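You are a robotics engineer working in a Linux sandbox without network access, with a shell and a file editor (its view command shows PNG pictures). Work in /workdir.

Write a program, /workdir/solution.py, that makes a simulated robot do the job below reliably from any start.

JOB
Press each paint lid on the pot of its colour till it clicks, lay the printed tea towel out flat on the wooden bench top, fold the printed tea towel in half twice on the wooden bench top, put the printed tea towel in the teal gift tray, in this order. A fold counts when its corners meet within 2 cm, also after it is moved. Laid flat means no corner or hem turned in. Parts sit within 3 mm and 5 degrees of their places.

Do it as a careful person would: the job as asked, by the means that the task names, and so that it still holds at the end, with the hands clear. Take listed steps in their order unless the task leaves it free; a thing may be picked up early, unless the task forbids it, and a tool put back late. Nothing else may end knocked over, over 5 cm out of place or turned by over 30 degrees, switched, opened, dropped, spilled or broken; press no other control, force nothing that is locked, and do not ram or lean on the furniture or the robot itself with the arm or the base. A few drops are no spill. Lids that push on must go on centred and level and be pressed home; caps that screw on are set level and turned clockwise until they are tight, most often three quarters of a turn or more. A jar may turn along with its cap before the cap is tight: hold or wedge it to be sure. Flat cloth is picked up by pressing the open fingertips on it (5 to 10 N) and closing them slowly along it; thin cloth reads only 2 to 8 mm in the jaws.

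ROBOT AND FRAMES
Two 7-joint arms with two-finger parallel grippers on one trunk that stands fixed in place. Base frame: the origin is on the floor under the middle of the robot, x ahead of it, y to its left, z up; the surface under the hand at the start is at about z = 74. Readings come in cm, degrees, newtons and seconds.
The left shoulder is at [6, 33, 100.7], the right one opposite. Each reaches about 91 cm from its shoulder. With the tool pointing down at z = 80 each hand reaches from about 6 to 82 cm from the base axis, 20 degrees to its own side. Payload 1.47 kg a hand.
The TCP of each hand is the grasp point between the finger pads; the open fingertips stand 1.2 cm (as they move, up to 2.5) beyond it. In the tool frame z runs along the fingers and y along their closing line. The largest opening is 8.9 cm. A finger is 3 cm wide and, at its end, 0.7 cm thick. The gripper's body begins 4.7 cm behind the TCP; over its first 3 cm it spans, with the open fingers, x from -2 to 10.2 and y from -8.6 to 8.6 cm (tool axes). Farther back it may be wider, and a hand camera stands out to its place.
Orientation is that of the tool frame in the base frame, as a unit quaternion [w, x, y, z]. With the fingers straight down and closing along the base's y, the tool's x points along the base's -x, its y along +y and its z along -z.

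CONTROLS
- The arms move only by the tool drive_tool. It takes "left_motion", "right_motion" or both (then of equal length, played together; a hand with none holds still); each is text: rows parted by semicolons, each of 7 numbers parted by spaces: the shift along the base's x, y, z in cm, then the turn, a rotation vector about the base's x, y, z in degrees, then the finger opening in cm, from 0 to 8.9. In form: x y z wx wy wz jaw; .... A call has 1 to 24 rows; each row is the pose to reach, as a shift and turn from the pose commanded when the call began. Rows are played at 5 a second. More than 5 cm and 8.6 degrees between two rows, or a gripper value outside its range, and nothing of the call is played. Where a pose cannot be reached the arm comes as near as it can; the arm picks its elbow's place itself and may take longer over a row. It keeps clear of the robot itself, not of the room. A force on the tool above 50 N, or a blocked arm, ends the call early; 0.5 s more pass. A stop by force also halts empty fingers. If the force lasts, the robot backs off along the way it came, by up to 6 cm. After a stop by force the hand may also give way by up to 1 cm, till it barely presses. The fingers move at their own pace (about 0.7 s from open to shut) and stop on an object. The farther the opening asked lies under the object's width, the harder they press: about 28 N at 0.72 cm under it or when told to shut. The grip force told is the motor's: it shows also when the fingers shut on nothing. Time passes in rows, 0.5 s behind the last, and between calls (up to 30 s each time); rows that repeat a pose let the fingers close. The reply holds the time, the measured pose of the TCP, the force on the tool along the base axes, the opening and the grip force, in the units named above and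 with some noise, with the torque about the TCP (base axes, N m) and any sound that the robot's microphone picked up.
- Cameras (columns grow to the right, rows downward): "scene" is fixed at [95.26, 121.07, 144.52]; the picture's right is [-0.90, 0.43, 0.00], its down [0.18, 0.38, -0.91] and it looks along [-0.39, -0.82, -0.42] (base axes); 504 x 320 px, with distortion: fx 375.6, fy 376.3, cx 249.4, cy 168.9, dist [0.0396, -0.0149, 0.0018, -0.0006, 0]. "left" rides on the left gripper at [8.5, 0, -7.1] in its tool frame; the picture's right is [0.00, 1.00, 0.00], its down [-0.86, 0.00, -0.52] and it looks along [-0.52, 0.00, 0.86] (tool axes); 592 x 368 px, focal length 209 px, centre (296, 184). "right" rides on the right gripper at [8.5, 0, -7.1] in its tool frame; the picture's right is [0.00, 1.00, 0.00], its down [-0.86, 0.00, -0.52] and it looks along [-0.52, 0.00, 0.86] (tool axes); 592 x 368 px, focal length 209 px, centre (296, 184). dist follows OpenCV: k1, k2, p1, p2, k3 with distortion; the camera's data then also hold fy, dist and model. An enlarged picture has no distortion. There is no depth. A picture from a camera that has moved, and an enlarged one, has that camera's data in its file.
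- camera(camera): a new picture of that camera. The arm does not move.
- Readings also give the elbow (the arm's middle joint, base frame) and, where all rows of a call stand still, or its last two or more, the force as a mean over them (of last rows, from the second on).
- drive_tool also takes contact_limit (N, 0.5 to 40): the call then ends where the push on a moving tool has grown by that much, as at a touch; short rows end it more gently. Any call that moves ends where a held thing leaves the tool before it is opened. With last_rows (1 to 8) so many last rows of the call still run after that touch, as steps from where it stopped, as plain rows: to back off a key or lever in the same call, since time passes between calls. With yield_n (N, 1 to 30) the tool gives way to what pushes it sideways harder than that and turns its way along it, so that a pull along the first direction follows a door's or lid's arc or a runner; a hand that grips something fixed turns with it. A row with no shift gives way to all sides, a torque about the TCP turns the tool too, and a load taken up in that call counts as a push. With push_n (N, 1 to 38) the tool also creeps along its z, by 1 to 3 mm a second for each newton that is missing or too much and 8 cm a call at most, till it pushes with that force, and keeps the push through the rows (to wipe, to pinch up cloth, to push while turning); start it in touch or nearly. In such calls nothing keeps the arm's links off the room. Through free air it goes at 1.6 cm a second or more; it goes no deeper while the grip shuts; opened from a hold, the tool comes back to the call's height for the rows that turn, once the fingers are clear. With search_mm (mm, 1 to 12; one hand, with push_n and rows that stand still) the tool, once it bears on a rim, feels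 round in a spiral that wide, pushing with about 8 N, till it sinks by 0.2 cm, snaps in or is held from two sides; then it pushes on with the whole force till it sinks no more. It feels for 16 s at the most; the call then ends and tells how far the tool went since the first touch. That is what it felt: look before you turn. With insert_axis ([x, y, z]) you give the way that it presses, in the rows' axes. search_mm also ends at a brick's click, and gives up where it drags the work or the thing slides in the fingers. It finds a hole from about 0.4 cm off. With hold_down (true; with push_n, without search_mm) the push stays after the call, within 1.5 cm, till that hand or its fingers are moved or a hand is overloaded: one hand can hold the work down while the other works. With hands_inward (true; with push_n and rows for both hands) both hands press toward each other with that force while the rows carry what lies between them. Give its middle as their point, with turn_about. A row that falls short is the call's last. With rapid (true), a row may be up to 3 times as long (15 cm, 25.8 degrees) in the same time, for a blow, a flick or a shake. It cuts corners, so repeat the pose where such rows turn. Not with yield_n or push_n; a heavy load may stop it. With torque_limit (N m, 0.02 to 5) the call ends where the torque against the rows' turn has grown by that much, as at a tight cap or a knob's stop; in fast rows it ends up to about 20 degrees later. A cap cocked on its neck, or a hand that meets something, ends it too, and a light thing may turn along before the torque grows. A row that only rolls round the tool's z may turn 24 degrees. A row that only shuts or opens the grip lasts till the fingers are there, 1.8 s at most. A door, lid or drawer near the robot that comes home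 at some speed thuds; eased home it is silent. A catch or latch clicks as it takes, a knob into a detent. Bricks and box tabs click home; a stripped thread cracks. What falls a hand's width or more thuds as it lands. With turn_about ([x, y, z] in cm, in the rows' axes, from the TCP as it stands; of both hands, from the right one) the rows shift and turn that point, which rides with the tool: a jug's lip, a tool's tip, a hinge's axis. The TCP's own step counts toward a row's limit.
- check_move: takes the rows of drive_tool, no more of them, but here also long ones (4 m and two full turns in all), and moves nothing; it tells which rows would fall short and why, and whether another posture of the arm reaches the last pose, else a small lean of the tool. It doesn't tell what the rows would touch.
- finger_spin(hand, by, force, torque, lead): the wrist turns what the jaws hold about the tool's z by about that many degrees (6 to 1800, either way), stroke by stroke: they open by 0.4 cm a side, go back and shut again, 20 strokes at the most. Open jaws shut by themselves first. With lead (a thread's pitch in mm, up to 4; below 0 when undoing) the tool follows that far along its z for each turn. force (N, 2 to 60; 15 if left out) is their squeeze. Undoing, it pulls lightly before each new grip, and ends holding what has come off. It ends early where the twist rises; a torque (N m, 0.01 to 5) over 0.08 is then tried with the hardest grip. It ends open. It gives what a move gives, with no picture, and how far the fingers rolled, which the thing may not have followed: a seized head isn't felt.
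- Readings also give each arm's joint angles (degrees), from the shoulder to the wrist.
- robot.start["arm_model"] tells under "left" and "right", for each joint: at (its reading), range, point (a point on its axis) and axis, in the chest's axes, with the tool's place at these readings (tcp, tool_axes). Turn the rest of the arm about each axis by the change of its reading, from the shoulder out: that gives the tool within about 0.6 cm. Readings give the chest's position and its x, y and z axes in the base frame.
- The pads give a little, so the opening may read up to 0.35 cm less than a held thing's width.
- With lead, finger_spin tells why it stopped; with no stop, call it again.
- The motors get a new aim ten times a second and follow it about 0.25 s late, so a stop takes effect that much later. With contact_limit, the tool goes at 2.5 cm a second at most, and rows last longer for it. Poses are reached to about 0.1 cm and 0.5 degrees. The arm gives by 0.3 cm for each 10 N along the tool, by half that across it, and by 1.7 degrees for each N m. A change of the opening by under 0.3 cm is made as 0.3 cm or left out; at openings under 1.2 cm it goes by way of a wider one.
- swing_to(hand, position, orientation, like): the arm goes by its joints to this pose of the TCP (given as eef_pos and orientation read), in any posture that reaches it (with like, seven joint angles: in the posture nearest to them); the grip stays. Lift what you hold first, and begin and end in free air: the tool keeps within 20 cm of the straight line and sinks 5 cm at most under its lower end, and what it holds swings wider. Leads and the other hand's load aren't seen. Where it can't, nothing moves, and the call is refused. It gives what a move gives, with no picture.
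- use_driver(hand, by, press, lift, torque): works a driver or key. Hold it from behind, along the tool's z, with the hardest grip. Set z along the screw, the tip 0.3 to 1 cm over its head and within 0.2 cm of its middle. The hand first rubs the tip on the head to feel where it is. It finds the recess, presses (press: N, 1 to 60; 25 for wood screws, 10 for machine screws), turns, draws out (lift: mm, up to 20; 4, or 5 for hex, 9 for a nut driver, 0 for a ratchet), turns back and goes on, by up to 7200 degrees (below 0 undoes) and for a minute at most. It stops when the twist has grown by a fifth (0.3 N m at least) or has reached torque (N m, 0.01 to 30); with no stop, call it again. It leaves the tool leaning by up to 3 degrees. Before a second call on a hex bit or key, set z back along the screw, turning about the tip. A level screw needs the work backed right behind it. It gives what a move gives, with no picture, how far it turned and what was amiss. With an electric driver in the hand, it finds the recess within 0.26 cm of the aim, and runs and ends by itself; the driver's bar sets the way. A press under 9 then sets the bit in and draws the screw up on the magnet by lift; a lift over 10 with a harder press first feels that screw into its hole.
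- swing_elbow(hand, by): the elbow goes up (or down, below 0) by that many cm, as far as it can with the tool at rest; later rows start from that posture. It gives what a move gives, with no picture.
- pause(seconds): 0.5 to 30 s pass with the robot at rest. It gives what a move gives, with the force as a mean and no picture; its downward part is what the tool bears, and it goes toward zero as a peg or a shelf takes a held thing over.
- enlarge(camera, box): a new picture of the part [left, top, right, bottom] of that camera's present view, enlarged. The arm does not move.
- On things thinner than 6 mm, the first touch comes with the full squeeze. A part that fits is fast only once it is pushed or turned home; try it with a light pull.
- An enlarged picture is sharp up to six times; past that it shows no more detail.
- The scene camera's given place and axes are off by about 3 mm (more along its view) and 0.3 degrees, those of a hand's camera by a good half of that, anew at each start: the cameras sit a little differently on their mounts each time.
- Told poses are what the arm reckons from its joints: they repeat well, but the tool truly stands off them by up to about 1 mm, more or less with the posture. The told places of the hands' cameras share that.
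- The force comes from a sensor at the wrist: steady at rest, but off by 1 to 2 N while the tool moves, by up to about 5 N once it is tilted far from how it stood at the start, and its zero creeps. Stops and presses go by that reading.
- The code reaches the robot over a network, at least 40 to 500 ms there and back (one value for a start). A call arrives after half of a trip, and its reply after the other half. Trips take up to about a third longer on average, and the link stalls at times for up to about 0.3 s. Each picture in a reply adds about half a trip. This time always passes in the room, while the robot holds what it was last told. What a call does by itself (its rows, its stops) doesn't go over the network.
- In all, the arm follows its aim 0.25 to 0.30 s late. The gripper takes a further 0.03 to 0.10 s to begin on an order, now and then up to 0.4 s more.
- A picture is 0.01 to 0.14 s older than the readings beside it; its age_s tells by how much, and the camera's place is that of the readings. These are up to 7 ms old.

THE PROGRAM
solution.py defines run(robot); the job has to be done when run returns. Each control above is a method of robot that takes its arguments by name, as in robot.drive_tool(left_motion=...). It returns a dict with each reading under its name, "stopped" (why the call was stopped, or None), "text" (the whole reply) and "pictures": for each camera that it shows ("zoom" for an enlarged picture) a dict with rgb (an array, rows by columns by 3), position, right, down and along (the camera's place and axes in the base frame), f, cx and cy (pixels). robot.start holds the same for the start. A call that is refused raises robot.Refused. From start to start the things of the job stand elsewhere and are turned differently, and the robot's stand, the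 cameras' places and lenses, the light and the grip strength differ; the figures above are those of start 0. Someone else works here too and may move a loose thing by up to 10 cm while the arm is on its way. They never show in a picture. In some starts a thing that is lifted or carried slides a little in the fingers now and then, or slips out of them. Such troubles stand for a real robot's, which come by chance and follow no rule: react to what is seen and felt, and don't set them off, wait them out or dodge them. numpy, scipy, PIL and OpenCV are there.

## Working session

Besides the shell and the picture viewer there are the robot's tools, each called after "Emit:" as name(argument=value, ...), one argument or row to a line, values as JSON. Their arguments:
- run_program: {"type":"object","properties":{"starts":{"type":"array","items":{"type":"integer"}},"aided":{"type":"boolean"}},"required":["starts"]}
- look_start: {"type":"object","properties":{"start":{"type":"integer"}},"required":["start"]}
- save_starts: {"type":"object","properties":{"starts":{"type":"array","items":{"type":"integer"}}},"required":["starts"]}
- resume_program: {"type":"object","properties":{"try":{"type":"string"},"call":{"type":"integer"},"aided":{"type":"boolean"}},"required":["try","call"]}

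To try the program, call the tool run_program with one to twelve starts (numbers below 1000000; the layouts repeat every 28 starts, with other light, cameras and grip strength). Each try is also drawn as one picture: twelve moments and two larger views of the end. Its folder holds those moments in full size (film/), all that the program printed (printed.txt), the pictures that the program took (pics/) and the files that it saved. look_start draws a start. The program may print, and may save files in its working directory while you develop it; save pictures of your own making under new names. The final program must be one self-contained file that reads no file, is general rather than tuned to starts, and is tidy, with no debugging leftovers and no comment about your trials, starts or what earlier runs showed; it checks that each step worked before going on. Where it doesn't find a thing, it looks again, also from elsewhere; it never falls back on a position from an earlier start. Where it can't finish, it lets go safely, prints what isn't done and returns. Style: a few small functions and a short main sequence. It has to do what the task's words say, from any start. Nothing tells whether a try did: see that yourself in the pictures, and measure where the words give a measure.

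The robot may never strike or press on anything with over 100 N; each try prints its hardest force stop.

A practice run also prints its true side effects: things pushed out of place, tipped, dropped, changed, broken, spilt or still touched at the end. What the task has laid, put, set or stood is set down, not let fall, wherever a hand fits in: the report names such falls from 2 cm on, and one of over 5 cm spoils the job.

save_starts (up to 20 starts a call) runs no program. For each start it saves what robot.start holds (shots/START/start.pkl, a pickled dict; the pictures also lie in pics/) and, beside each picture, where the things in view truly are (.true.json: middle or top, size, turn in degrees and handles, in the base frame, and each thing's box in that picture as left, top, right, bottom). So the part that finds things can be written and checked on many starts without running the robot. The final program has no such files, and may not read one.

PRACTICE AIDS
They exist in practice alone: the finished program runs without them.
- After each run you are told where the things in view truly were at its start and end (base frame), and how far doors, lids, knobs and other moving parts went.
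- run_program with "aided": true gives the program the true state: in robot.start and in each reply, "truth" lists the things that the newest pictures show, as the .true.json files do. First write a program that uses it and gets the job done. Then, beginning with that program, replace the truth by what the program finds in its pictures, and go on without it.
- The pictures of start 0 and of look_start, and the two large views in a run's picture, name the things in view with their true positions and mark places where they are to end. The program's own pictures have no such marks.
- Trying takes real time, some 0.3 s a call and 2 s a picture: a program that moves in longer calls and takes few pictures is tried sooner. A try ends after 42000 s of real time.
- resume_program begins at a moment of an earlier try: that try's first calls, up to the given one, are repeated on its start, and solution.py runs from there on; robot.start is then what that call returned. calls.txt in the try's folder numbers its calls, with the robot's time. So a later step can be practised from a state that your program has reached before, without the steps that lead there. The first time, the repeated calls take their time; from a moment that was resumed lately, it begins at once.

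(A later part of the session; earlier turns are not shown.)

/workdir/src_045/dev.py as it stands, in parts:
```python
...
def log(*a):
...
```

View /workdir/tmp/a.png

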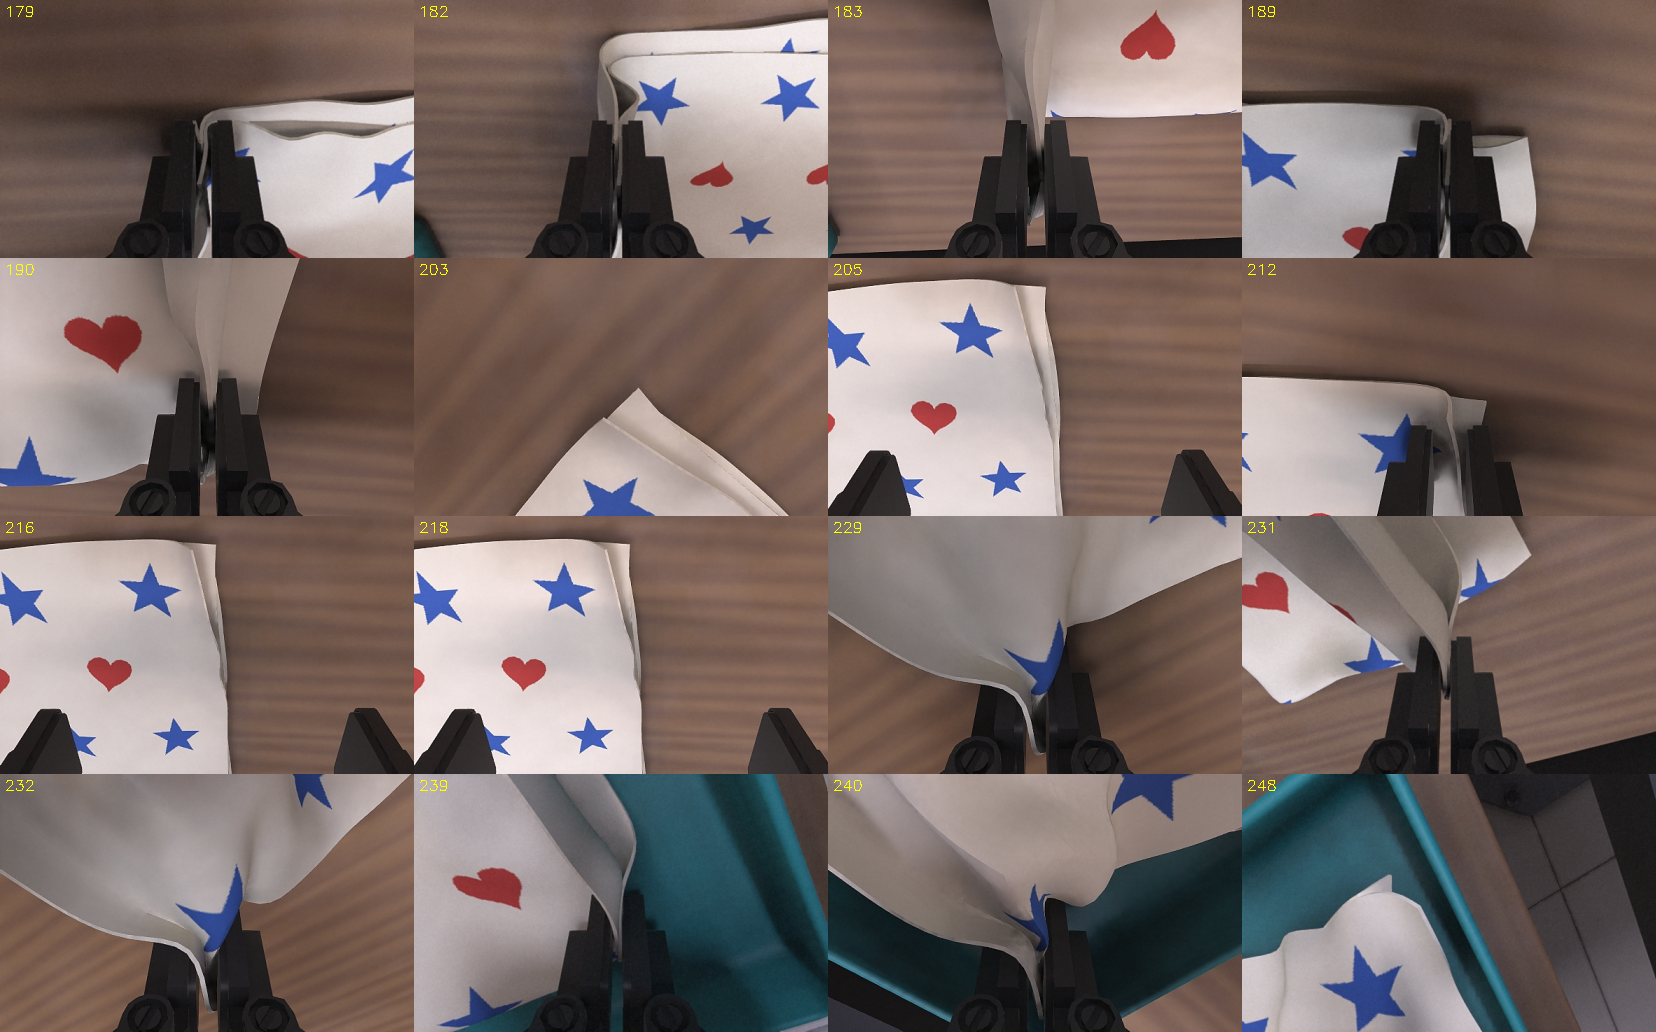

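```bash
cd /workdir && cat > tmp/d6.py <<'EOF'
# fold 2 decomposition in x and y
import sys,re,glob,numpy as np
def tw(l): return np.array([list(map(float,t.split())) for t in re.findall(r'\(([-\d. ]+)\)',l.split('TW')[1].split('xy')[0])])
def vs(l): return [np.array(eval(t)) for t in re.findall(r'\[[-\d., ]+\]',l.split('TW')[0])]
def f(v): return '('+' '.join('%4.1f'%x for x in v)+')'
for run in sys.argv[1:]:
  for d in sorted(glob.glob(f'/workdir/runs/{run}_start*')):
    L=open(d+'/log.txt').read().split('\n'); o=None; st=0
    for l in L:
        if l.startswith('VIEW_flat'):
            o=None; st=0
            if l.split()[2]=='True':
                c=tw(l); m=c.mean(0); o=[int(np.argmax((c-m)[:,:2]@v)) for v in ((1,-1),(-1,-1),(-1,1),(1,1))]
        if o is None or 'TW (' not in l: continue
        c=tw(l)[o]
        if l.startswith('ENDS 2'): st=1; e=vs(l)[0]; s='ends-L3'+f(e-c[2,:2])+' -L4'+f(e-c[3,:2])
        if st==1 and l.startswith('HELD True'): w=l.split()[2]; h=vs(l)[0]; s+=' w'+w+' held L3'+f(c[2]-h)+' L4'+f(c[3]-h); st=2
        if st==2 and l.startswith('TAILS'): t=vs(l)[0]; lo=c[:2,:2].mean(0); s+=' tail'+f(t-lo); st=3
        if st==3 and l.startswith('DOWN'): h=vs(l)[0]; s+=' slid'+f(c[:2,:2].mean(0)-lo)+' hand'+f(h[:2]-t); st=4
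        if st==4 and l.startswith(('LAID','JUDGE')):
            print(d[-12:].replace('_start',':'),s,'fin L3'+f(c[2,:2]-h[:2]),'L4'+f(c[3,:2]-h[:2]),'top-low'+f(c[2:,:2].mean(0)-c[:2,:2].mean(0))); st=0
EOF
python tmp/d6.py 030 034 042
```

```text
030:225 ends-L3( 0.2 -0.1) -L4( 0.2 -0.1) w0.2 held L3( 0.3  0.0 -71.9) L4( 1.1  0.0 -73.8) tail( 0.2 -0.3) slid( 0.2  0.2) hand(-1.6  3.0) fin L3( 1.5 -3.3) L4( 0.9 -1.5) top-low(-0.6  0.5)
030:228 ends-L3( 0.1  0.1) -L4( 0.2  0.1) w0.24 held L3(-0.1 -0.1 -72.1) L4(-0.2 -0.0 -72.9) tail(-0.4  0.1) slid( 0.2  0.0) hand(-2.2  2.0) fin L3( 2.2 -2.7) L4( 1.1 -1.9) top-low(-1.5 -0.5)
030:244 ends-L3(-0.3 -0.1) -L4(-0.1 -0.3) w0.24 held L3( 1.2  0.0 -71.7) L4( 1.2  0.1 -73.5) tail( 0.7 -0.3) slid( 0.0  0.1) hand(-1.5  3.0) fin L3( 2.1 -2.7) L4( 0.3 -2.0) top-low(-0.8  0.6)
030:248 ends-L3( 0.9 -0.4) -L4( 0.8 -0.3) w0.25 held L3(-0.3  0.0 -72.0) L4(-0.5  0.2 -72.9) tail( 0.1 -0.0) slid( 0.4 -0.2) hand(-2.4  1.8) fin L3( 2.7 -4.7) L4( 2.7 -3.3) top-low(-1.3 -1.2)
030:249 ends-L3( 0.3 -0.1) -L4( 0.5 -0.2) w0.25 held L3( 0.4 -0.2 -72.1) L4(-0.6  0.1 -73.2) tail( 0.3  0.7) slid( 0.4 -0.4) hand(-1.1  1.5) fin L3( 1.6 -2.2) L4( 0.3 -1.1) top-low(-0.1  0.8)
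030:256 ends-L3( 6.0 -2.1) -L4( 1.7 -1.1) w0.32 held L3(-5.6  0.8 -73.8) L4(-1.7  0.5 -72.9) tail( 0.1 -0.2) slid( 0.9 -1.4) hand(-1.5  1.6) fin L3(-1.2 -7.1) L4(-0.3 -2.6) top-low(-3.0 -1.4)
030:272 ends-L3(-0.1  0.3) -L4( 0.4  0.0) w0.24 held L3( 1.3 -0.2 -73.1) L4( 0.6 -0.2 -73.3) tail(-0.1 -0.1) slid( 0.4  0.6) hand(-1.7  3.0) fin L3( 1.9 -5.1) L4( 1.0 -3.9) top-low(-1.1  0.4)
030:276 ends-L3( 0.1  0.1) -L4( 0.4  0.2) w0.27 held L3(-0.5  0.1 -71.8) L4( 0.1  0.0 -73.3) tail( 0.8 -0.6) slid( 0.2  0.1) hand(-1.4  1.2) fin L3( 2.4 -2.1) L4( 1.3 -1.6) top-low( 0.5 -0.9)
030:279 ends-L3( 0.2  0.1) -L4( 0.8  0.3) w0.24 held L3( 0.2 -0.0 -71.9) L4(-0.3  0.1 -73.4) tail( 0.2  0.1) slid( 0.0  0.1) hand(-2.3  2.1) fin L3( 2.8 -2.9) L4( 0.4 -1.2) top-low(-0.6  0.1)
034:281 ends-L3( 1.2  0.6) -L4( 0.6 -0.2) w0.26 held L3( 1.4 -0.0 -72.5) L4( 0.6 -0.0 -72.8) tail(-0.2 -0.3) slid( 0.8 -0.2) hand(-0.5  2.3) fin L3( 1.3 -2.6) L4( 1.0 -1.1) top-low(-0.3  0.2)
034:284 ends-L3( 0.4  0.6) -L4( 2.2 -0.0) w0.34 held L3( 1.8  0.2 -73.0) L4(-0.7 -0.0 -73.4) tail(-0.7  0.1) slid( 0.4  0.2) hand(-0.8  3.2) fin L3( 1.3 -3.4) L4( 0.1 -2.9) top-low(-1.5  0.3)
034:293 ends-L3( 2.0 -0.4) -L4( 0.4  0.2) w0.25 held L3( 0.2  0.0 -71.7) L4( 0.8  0.7 -74.6) tail(-0.4 -0.5) slid( 0.8  0.1) hand(-0.6  2.9) fin L3( 0.8 -3.4) L4( 1.1 -0.6) top-low(-0.9  0.4)
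034:300 ends-L3( 0.4  0.7) -L4( 0.2 -0.3) w0.2 held L3( 1.1 -0.0 -74.0) L4( 1.5 -0.0 -73.5) tail( 0.3 -0.1) slid( 0.1 -0.9) hand(-0.5  2.0) fin L3( 1.5 -0.8) L4( 1.6 -0.4) top-low( 1.0  1.8)
034:304 ends-L3(-0.1  0.3) -L4( 0.0 -0.2) w0.23 held L3( 1.5  0.1 -72.6) L4( 1.5  0.1 -73.7) tail( 0.6 -0.1) slid( 0.2  0.1) hand(-0.8  2.8) fin L3( 1.7 -1.8) L4( 1.3 -0.8) top-low( 1.1  1.7)
034:305 ends-L3( 0.6 -0.1) -L4( 0.3 -0.2) w0.24 held L3( 1.0 -0.1 -72.6) L4( 1.2 -0.1 -73.6) tail( 0.1 -0.2) slid( 0.9 -0.2) hand(-0.4  2.1) fin L3( 0.9 -2.3) L4( 0.9 -0.8) top-low(-0.5  0.3)
034:307 ends-L3( 0.7  1.0) -L4( 0.3  0.3) w0.4 held L3(-0.5 -0.1 -73.4) L4( 0.0  0.2 -74.3) tail( 0.6  0.0) slid(-0.2  0.1) hand(-1.1  2.7) fin L3( 1.3 -2.8) L4(-1.7 -2.2) top-low(-0.8  0.9)
034:312 ends-L3(-0.5  0.6) -L4( 1.2 -0.4) w0.24 held L3( 2.0 -0.0 -72.7) L4(-3.3  7.3 -79.5) tail( 0.5  0.2) slid(-0.4 -0.3) hand(-0.5  3.3) fin L3( 1.9 -3.6) L4(-13.7 13.2) top-low(-5.9  8.4)
034:315 ends-L3( 1.0  0.5) -L4( 0.6 -0.2) w0.24 held L3( 0.5  0.0 -73.0) L4( 0.8  0.1 -73.2) tail( 0.8  0.5) slid( 0.1 -1.6) hand(-0.8  1.9) fin L3(-0.2 -3.5) L4( 0.5 -1.7) top-low( 0.3  1.9)
042:533 ends-L3( 0.6  0.8) -L4( 0.5 -0.2) w0.23 held L3( 2.3  0.1 -72.5) L4( 0.8  0.1 -74.1) tail(-0.6 -0.7) slid(-0.5 -1.5) hand(-0.7  2.9) fin L3( 2.3 -3.6) L4( 1.6 -1.4) top-low( 0.6  0.9)
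042:536 ends-L3(-0.4  1.1) -L4( 0.6  0.3) w0.4 held L3( 2.4  0.1 -71.8) L4( 0.1  0.1 -74.1) tail( 1.0  0.0) slid( 0.3 -0.1) hand(-1.0  2.7) fin L3( 1.1 -5.6) L4(-1.3 -4.6) top-low(-1.3 -1.1)
042:539 ends-L3( 0.5  2.0) -L4( 0.6  0.3) w0.32 held L3( 1.9 -0.8 -72.2) L4( 1.0  0.2 -72.9) tail( 0.1 -0.3) slid( 0.2 -0.8) hand(-1.2  2.8) fin L3( 4.7 -3.6) L4( 1.0 -4.1) top-low( 1.2  1.6)
042:539 ends-L3(-0.1  0.9) -L4( 1.1  0.2) w0.32 held L3( 4.1  0.9 -71.6) L4( 2.4  1.7 -74.2) tail( 0.4 -0.4) slid(-0.0  0.1) hand(-3.5  2.2) fin L3( 4.7 -2.0) L4( 2.8 -1.4) top-low( 0.5  0.1)
042:545 ends-L3( 0.2  0.8) -L4( 0.1 -0.1) w0.34 held L3( 4.2  0.4 -72.4) L4( 2.9  0.7 -73.7) tail( 0.2  0.0) slid( 0.4 -0.1) hand(-3.1  2.9) fin L3( 3.4 -3.9) L4( 1.8  3.0) top-low(-0.9  2.8)
042:552 ends-L3( 0.7  0.6) -L4( 0.3  0.3) w0.32 held L3( 1.5  0.0 -71.2) L4( 1.6  0.0 -74.2) tail( 0.2 -0.1) slid(-0.2 -1.2) hand(-0.9  2.8) fin L3( 1.8 -3.5) L4( 1.6 -0.9) top-low( 0.9  1.9)
042:552 ends-L3(-0.0  1.8) -L4( 1.8  0.2) w0.36 held L3( 4.4 -0.1 -73.1) L4( 1.6  0.2 -73.1) tail( 0.3 -0.3) slid( 0.0 -0.0) hand(-3.7  2.4) fin L3( 4.8 -1.6) L4( 2.0 -2.5) top-low(-0.2  0.1)
042:556 ends-L3( 0.6  0.6) -L4( 0.4  0.0) w0.95 held L3( 1.6  0.6 -72.2) L4( 2.8  1.9 -72.1) tail( 1.1 -0.1) slid( 0.6  0.0) hand(-3.7  2.5) fin L3( 2.4 -2.4) L4(-15.0 19.0) top-low(-9.5 11.2)
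042:557 ends-L3( 0.2  1.3) -L4( 2.0 -0.3) w0.21 held L3( 1.2  0.0 -72.9) L4(-0.8  0.0 -74.0) tail( 0.2 -0.9) slid(-0.2  0.2) hand(-0.8  2.9) fin L3(-0.5 -3.7) L4(-3.3 -3.0) top-low(-2.1 -1.5)
042:557 ends-L3( 1.9  0.6) -L4( 0.5  0.0) w0.76 held L3( 3.0  1.7 -73.7) L4( 3.7  1.0 -74.5) tail( 0.4 -0.3) slid( 0.2 -1.2) hand(-3.5  2.5) fin L3( 4.0 -2.5) L4( 3.8 -0.8) top-low( 0.4  1.9)
042:559 ends-L3( 0.6  1.1) -L4( 0.3  0.4) w0.79 held L3( 1.8  0.1 -71.7) L4( 3.1  0.9 -74.0) tail( 0.3 -0.0) slid(-0.1 -0.1) hand(-3.6  2.5) fin L3( 4.6 -3.6) L4( 3.7 -1.3) top-low( 0.7  1.1)
042:561 ends-L3( 0.9  0.3) -L4( 0.6 -0.4) w1.08 held L3( 0.9  0.4 -72.4) L4(-0.3  0.3 -72.9) tail( 0.8 -0.1) slid( 0.4 -0.0) hand(-0.9  2.9) fin L3( 1.1 -2.3) L4(-17.6 19.9) top-low(-8.6 11.7)
042:564 ends-L3( 0.4  0.7) -L4( 0.2 -0.0) w0.84 held L3( 1.5  0.7 -71.6) L4( 2.0  1.9 -72.0) tail( 0.7 -0.2) slid( 0.3 -0.1) hand(-3.6  2.4) fin L3( 3.0 -2.4) L4( 4.0 -1.5) top-low(-0.0  0.7)
042:567 ends-L3( 1.0  0.9) -L4( 0.5  0.1) w0.32 held L3( 0.4  0.1 -71.6) L4( 1.1  0.2 -73.1) tail( 0.9  0.4) slid( 0.7 -1.9) hand(-1.3  2.6) fin L3( 2.7 -6.0) L4(-0.6 -2.3) top-low(-0.8  2.0)
042:567 ends-L3( 0.2  0.7) -L4( 0.3  0.2) w1.04 held L3( 3.6  1.2 -71.9) L4( 2.1  1.8 -73.2) tail( 0.7  0.5) slid(-0.0 -0.1) hand(-3.7  2.3) fin L3( 4.4 -1.6) L4(-15.1 14.8) top-low(-8.3  9.6)
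```

```bash
cd /workdir && cat > tmp/d7.py <<'EOF'
import sys,re,glob,numpy as np
def tw(l): return np.array([list(map(float,t.split())) for t in re.findall(r'\(([-\d. ]+)\)',l.split('TW')[1].split('xy')[0])])
def vs(l): return [np.array(eval(t)) for t in re.findall(r'\[[-\d., ]+\]',l.split('TW')[0])]
def f(v): return '('+' '.join('%5.1f'%x for x in v)+')'
R=[]
for run in sys.argv[1:]:
  for d in sorted(glob.glob(f'/workdir/runs/{run}_start*')):
    L=open(d+'/log.txt').read().split('\n'); o=None; st=0
    for l in L:
        if l.startswith('VIEW_flat'):
            o=None; st=0
            if l.split()[2]=='True':
                c=tw(l); m=c.mean(0); o=[int(np.argmax((c-m)[:,:2]@v)) for v in ((1,-1),(-1,-1),(-1,1),(1,1))]
        if o is None or 'TW (' not in l: continue
        c=tw(l)[o]
        if l.startswith('ENDS 2'): st=1; e=c[:2,:2].mean(0)
        if st==1 and l.startswith('HELD True'): st=2
        if st==2 and l.startswith('TAILS'): lo=c[:2,:2].mean(0); up=c[2:].mean(0); st=3; t=vs(l)[0]
        if st==3 and l.startswith('DOWN'):
            R.append(((lo-e)[1],d[-12:].replace('_start',':'),'from',f(e),'to',f(lo),'top-low at tails',f(up-(*lo,0)),'slid',f(c[:2,:2].mean(0)-lo))); st=0
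for r in sorted(R): print('%5.1f'%r[0],*r[1:])
EOF
python tmp/d7.py 030 034 037 038 039 040 041 042 | cut -c1-130
```

```text
  0.6 030:249 from ( 61.2 -18.8) to ( 60.9 -18.2) top-low at tails ( -0.6  10.0   8.3) slid (  0.4  -0.4)
  3.1 041:517 from ( 58.1 -15.1) to ( 57.5 -12.0) top-low at tails ( -7.0  15.3   4.8) slid (  0.0  -0.1)
  4.4 042:545 from ( 57.2 -17.5) to ( 57.1 -13.1) top-low at tails ( -0.7   9.6   7.8) slid (  0.4  -0.1)
  4.6 042:557 from ( 64.3 -16.1) to ( 63.9 -11.6) top-low at tails ( -1.9  10.2   7.0) slid (  0.2  -1.2)
  4.6 034:293 from ( 57.2 -17.6) to ( 56.9 -13.0) top-low at tails ( -0.7   9.4   7.9) slid (  0.8   0.1)
  5.0 042:557 from ( 62.1 -18.4) to ( 61.1 -13.4) top-low at tails ( -0.1   9.8   7.5) slid ( -0.2   0.2)
  5.3 040:461 from ( 56.8 -16.6) to ( 58.5 -11.3) top-low at tails ( -5.1   5.6   8.2) slid (  0.1  -0.2)
  5.8 038:389 from ( 62.6 -18.4) to ( 63.5 -12.6) top-low at tails ( -4.0   7.8   8.2) slid (  0.0  -0.2)
  5.9 034:305 from ( 61.2 -19.8) to ( 60.7 -13.9) top-low at tails (  0.5   9.6   7.9) slid (  0.9  -0.2)
  5.9 038:377 from ( 58.4 -17.5) to ( 62.0 -11.6) top-low at tails ( -7.2   6.1   8.8) slid ( -0.2  -2.1)
  5.9 039:433 from ( 56.9 -15.7) to ( 59.1  -9.8) top-low at tails ( -6.5   3.4   7.8) slid (  0.2  -0.1)
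  7.4 039:445 from ( 61.0 -17.7) to ( 61.3 -10.3) top-low at tails ( -4.3   6.2   7.8) slid (  0.1  -0.2)
  8.1 030:272 from ( 57.3 -24.9) to ( 57.5 -16.8) top-low at tails ( -0.8  10.0   7.8) slid (  0.4   0.6)
  9.8 030:244 from ( 57.2 -26.0) to ( 57.5 -16.1) top-low at tails ( -0.5   9.7   8.4) slid (  0.0   0.1)
 10.1 030:279 from ( 63.4 -26.3) to ( 63.2 -16.1) top-low at tails ( -2.5   9.1   8.2) slid (  0.0   0.1)
 10.3 030:225 from ( 61.9 -26.0) to ( 62.5 -15.7) top-low at tails ( -1.2   9.4   8.2) slid (  0.2   0.2)
 10.8 041:501 from ( 63.2 -19.5) to ( 65.9  -8.7) top-low at tails ( -6.8   3.1   8.4) slid (  0.7  -0.8)
 10.9 041:529 from ( 61.0 -20.2) to ( 60.9  -9.3) top-low at tails ( -4.9   3.2   8.4) slid ( -0.2   0.5)
 12.5 034:300 from ( 58.0 -27.0) to ( 56.7 -14.5) top-low at tails (  0.8  10.5   7.2) slid (  0.1  -0.9)
 12.9 042:552 from ( 58.8 -25.1) to ( 59.7 -12.2) top-low at tails ( -1.9   9.0   8.3) slid ( -0.2  -1.2)
 13.3 030:248 from ( 57.8 -27.5) to ( 59.4 -14.2) top-low at tails ( -4.5   7.1   8.6) slid (  0.4  -0.2)
 14.1 042:533 from ( 62.7 -28.5) to ( 62.2 -14.4) top-low at tails ( -0.5  11.0   7.7) slid ( -0.5  -1.5)
 14.4 042:556 from ( 63.0 -27.9) to ( 62.3 -13.5) top-low at tails ( -9.8  19.9   5.6) slid (  0.6   0.0)
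 14.5 039:440 from ( 57.9 -26.3) to ( 61.0 -11.8) top-low at tails ( -7.4   6.1   8.9) slid (  0.0  -0.0)
 14.8 034:281 from ( 61.4 -28.1) to ( 60.6 -13.3) top-low at tails (  0.2   9.7   8.3) slid (  0.8  -0.2)
 14.8 034:304 from ( 58.7 -27.9) to ( 57.9 -13.1) top-low at tails ( -0.0  10.1   7.8) slid (  0.2   0.1)
 15.0 030:276 from ( 58.5 -29.8) to ( 59.2 -14.8) top-low at tails ( -2.1   7.2   8.3) slid (  0.2   0.1)
 15.3 037:360 from ( 56.0 -27.9) to ( 55.4 -12.6) top-low at tails ( -0.9  10.2   7.3) slid (  0.4   0.0)
 15.6 042:561 from ( 64.8 -29.6) to ( 64.3 -14.1) top-low at tails ( -6.6  19.1   5.7) slid (  0.4  -0.0)
 15.7 037:356 from ( 58.0 -26.1) to ( 61.1 -10.4) top-low at tails ( -6.9   4.7   9.1) slid (  0.2  -0.1)
 15.8 042:552 from ( 59.0 -28.4) to ( 58.5 -12.7) top-low at tails ( -1.2   9.6   7.8) slid (  0.0  -0.0)
 15.9 030:228 from ( 57.1 -31.9) to ( 58.7 -16.0) top-low at tails ( -3.8   8.3   8.5) slid (  0.2   0.0)
 16.0 039:444 from ( 57.5 -27.5) to ( 60.9 -11.6) top-low at tails ( -9.9   4.3   4.6) slid (  0.0  -0.1)
 16.2 040:468 from ( 59.0 -26.5) to ( 59.7 -10.3) top-low at tails ( -4.5   5.8   8.1) slid (  0.1  -0.8)
 16.6 041:524 from ( 57.6 -25.9) to ( 59.1  -9.2) top-low at tails ( -5.3   3.8   7.7) slid (  0.4  -0.8)
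 16.6 038:365 from ( 62.4 -28.2) to ( 65.5 -11.6) top-low at tails ( -6.2   5.8   7.6) slid ( -0.3  -0.6)
 17.0 038:388 from ( 57.0 -28.9) to ( 59.1 -11.9) top-low at tails ( -5.1   5.8   8.1) slid ( -0.1  -0.1)
 17.2 039:416 from ( 57.9 -28.1) to ( 61.0 -10.9) top-low at tails ( -6.7   5.5   9.0) slid (  0.5  -1.2)
 17.4 040:475 from ( 62.5 -27.5) to ( 67.7 -10.1) top-low at tails ( -9.2   4.3   8.2) slid (  0.6  -1.2)
 17.6 041:496 from ( 58.5 -27.0) to ( 58.3  -9.4) top-low at tails ( -4.7   4.5   8.1) slid (  0.0  -0.4)
 17.6 038:393 from ( 62.9 -25.6) to ( 68.9  -8.0) top-low at tails (-10.3   3.1   8.2) slid (  0.3  -0.2)
 17.9 041:505 from ( 65.1 -27.0) to ( 66.2  -9.1) top-low at tails ( -6.0   4.1   8.4) slid (  0.0  -0.1)
 18.1 034:307 from ( 64.0 -29.2) to ( 63.8 -11.1) top-low at tails ( -2.8   8.5   7.2) slid ( -0.2   0.1)
 18.1 042:559 from ( 64.1 -31.0) to ( 64.8 -12.8) top-low at tails ( -3.5   9.8   8.1) slid ( -0.1  -0.1)
 18.3 034:312 from ( 57.2 -32.0) to ( 56.5 -13.7) top-low at tails ( -6.2  16.1   5.0) slid ( -0.4  -0.3)
 18.4 042:539 from ( 61.3 -43.5) to ( 61.2 -25.1) top-low at tails ( -3.4   8.0   8.1) slid (  0.2  -0.8)
 18.5 042:567 from ( 62.2 -46.4) to ( 58.0 -27.9) top-low at tails ( -8.2  18.4   5.0) slid ( -0.0  -0.1)
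 18.7 030:256 from ( 57.2 -30.4) to ( 62.1 -11.7) top-low at tails ( -9.5   1.7   7.7) slid (  0.9  -1.4)
 18.8 040:449 from ( 62.8 -29.1) to ( 63.0 -10.3) top-low at tails ( -4.2   5.2   9.1) slid (  0.0   0.0)
 18.9 041:531 from ( 61.2 -30.6) to ( 62.2 -11.7) top-low at tails ( -5.3   5.1   7.5) slid ( -0.1  -0.8)
 19.0 042:536 from ( 60.9 -32.1) to ( 59.5 -13.1) top-low at tails ( -1.0   9.3   8.2) slid (  0.3  -0.1)
 19.1 038:391 from ( 62.1 -30.5) to ( 64.8 -11.4) top-low at tails (-11.0  13.6   4.9) slid (  0.2   0.0)
 19.1 042:564 from ( 60.3 -32.5) to ( 60.9 -13.4) top-low at tails ( -4.6  10.2   9.2) slid (  0.3  -0.1)
 19.2 038:368 from ( 57.0 -30.9) to ( 61.2 -11.6) top-low at tails ( -5.8   4.4   8.1) slid (  0.2  -0.1)
 19.3 041:528 from ( 60.0 -28.2) to ( 56.9  -8.9) top-low at tails ( -1.7   3.8   8.2) slid (  0.1  -0.1)
 19.4 039:421 from ( 63.1 -29.1) to ( 66.4  -9.8) top-low at tails ( -7.3   4.1   8.4) slid ( -0.1  -0.2)
 19.4 041:508 from ( 56.8 -31.4) to ( 59.2 -12.0) top-low at tails ( -5.7   4.9   8.5) slid (  0.3  -0.9)
 19.5 038:396 from ( 58.2 -32.2) to ( 63.0 -12.7) top-low at tails ( -8.2   5.6   7.3) slid (  0.5  -2.2)
 19.6 042:567 from ( 61.5 -44.7) to ( 61.8 -25.1) top-low at tails ( -3.6   9.1   8.7) slid (  0.7  -1.9)
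 19.6 040:477 from ( 63.6 -29.2) to ( 68.2  -9.6) top-low at tails ( -8.7   4.2   8.8) slid (  0.2  -0.6)
 19.8 041:500 from ( 60.8 -29.4) to ( 62.2  -9.7) top-low at tails ( -7.1   3.5   8.7) slid (  0.3  -1.0)
 19.8 041:503 from ( 66.7 -29.5) to ( 67.5  -9.8) top-low at tails ( -6.1   5.2   8.8) slid (  0.2  -0.2)
 19.8 037:363 from ( 63.8 -29.4) to ( 67.2  -9.6) top-low at tails ( -7.5   3.7   8.9) slid (  0.1  -0.4)
 19.9 037:332 from ( 58.2 -28.1) to ( 60.5  -8.2) top-low at tails ( -6.7   2.4   8.3) slid (  0.1  -0.2)
 19.9 034:315 from ( 59.8 -44.7) to ( 59.2 -24.8) top-low at tails ( -1.5  10.1   8.1) slid (  0.1  -1.6)
 19.9 041:500 from ( 58.1 -29.1) to ( 61.2  -9.2) top-low at tails ( -6.9   2.7   8.2) slid (  0.7  -0.7)
 20.0 034:284 from ( 58.0 -32.4) to ( 56.8 -12.4) top-low at tails (  0.7   9.8   7.8) slid (  0.4   0.2)
 20.2 041:524 from ( 61.2 -29.0) to ( 64.8  -8.8) top-low at tails ( -8.3   2.6   7.5) slid (  0.0  -0.1)
 20.3 040:455 from ( 60.2 -43.8) to ( 62.0 -23.5) top-low at tails ( -6.7   5.2   8.5) slid ( -0.0   0.0)
 20.3 037:335 from ( 62.2 -29.8) to ( 66.7  -9.4) top-low at tails ( -8.3   3.8   9.1) slid (  0.2  -0.1)
 20.5 040:472 from ( 58.4 -29.2) to ( 62.9  -8.7) top-low at tails (-10.0   2.4   8.2) slid ( -0.1  -0.6)
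 20.7 042:539 from ( 61.7 -45.5) to ( 59.8 -24.8) top-low at tails ( -1.4   9.2   7.8) slid ( -0.0   0.1)
 21.2 039:427 from ( 58.2 -44.8) to ( 59.8 -23.6) top-low at tails ( -6.5   1.6   4.3) slid (  0.6   0.3)
 21.3 038:399 from ( 59.2 -44.5) to ( 63.4 -23.2) top-low at tails ( -8.4   3.6   8.5) slid (  0.1  -0.6)
 21.3 041:511 from ( 58.6 -43.0) to ( 58.6 -21.7) top-low at tails ( -6.9   2.3   8.3) slid (  0.2  -0.1)
 21.4 040:452 from ( 63.4 -31.0) to ( 64.9  -9.6) top-low at tails ( -7.7   4.5   8.9) slid (  0.1   0.0)
 21.4 039:447 from ( 62.5 -32.0) to ( 65.2 -10.6) top-low at tails ( -5.9   4.9   7.8) slid (  0.0  -0.1)
 22.7 039:424 from ( 57.7 -33.5) to ( 63.1 -10.8) top-low at tails ( -9.6   3.2   8.4) slid (  0.0   0.0)
 23.3 037:343 from ( 58.4 -44.5) to ( 61.9 -21.2) top-low at tails ( -7.4   2.5   9.2) slid (  0.4  -0.4)
 23.8 039:419 from ( 60.9 -34.0) to ( 58.2 -10.2) top-low at tails ( -4.0   5.8   6.9) slid (  0.2  -0.1)
```

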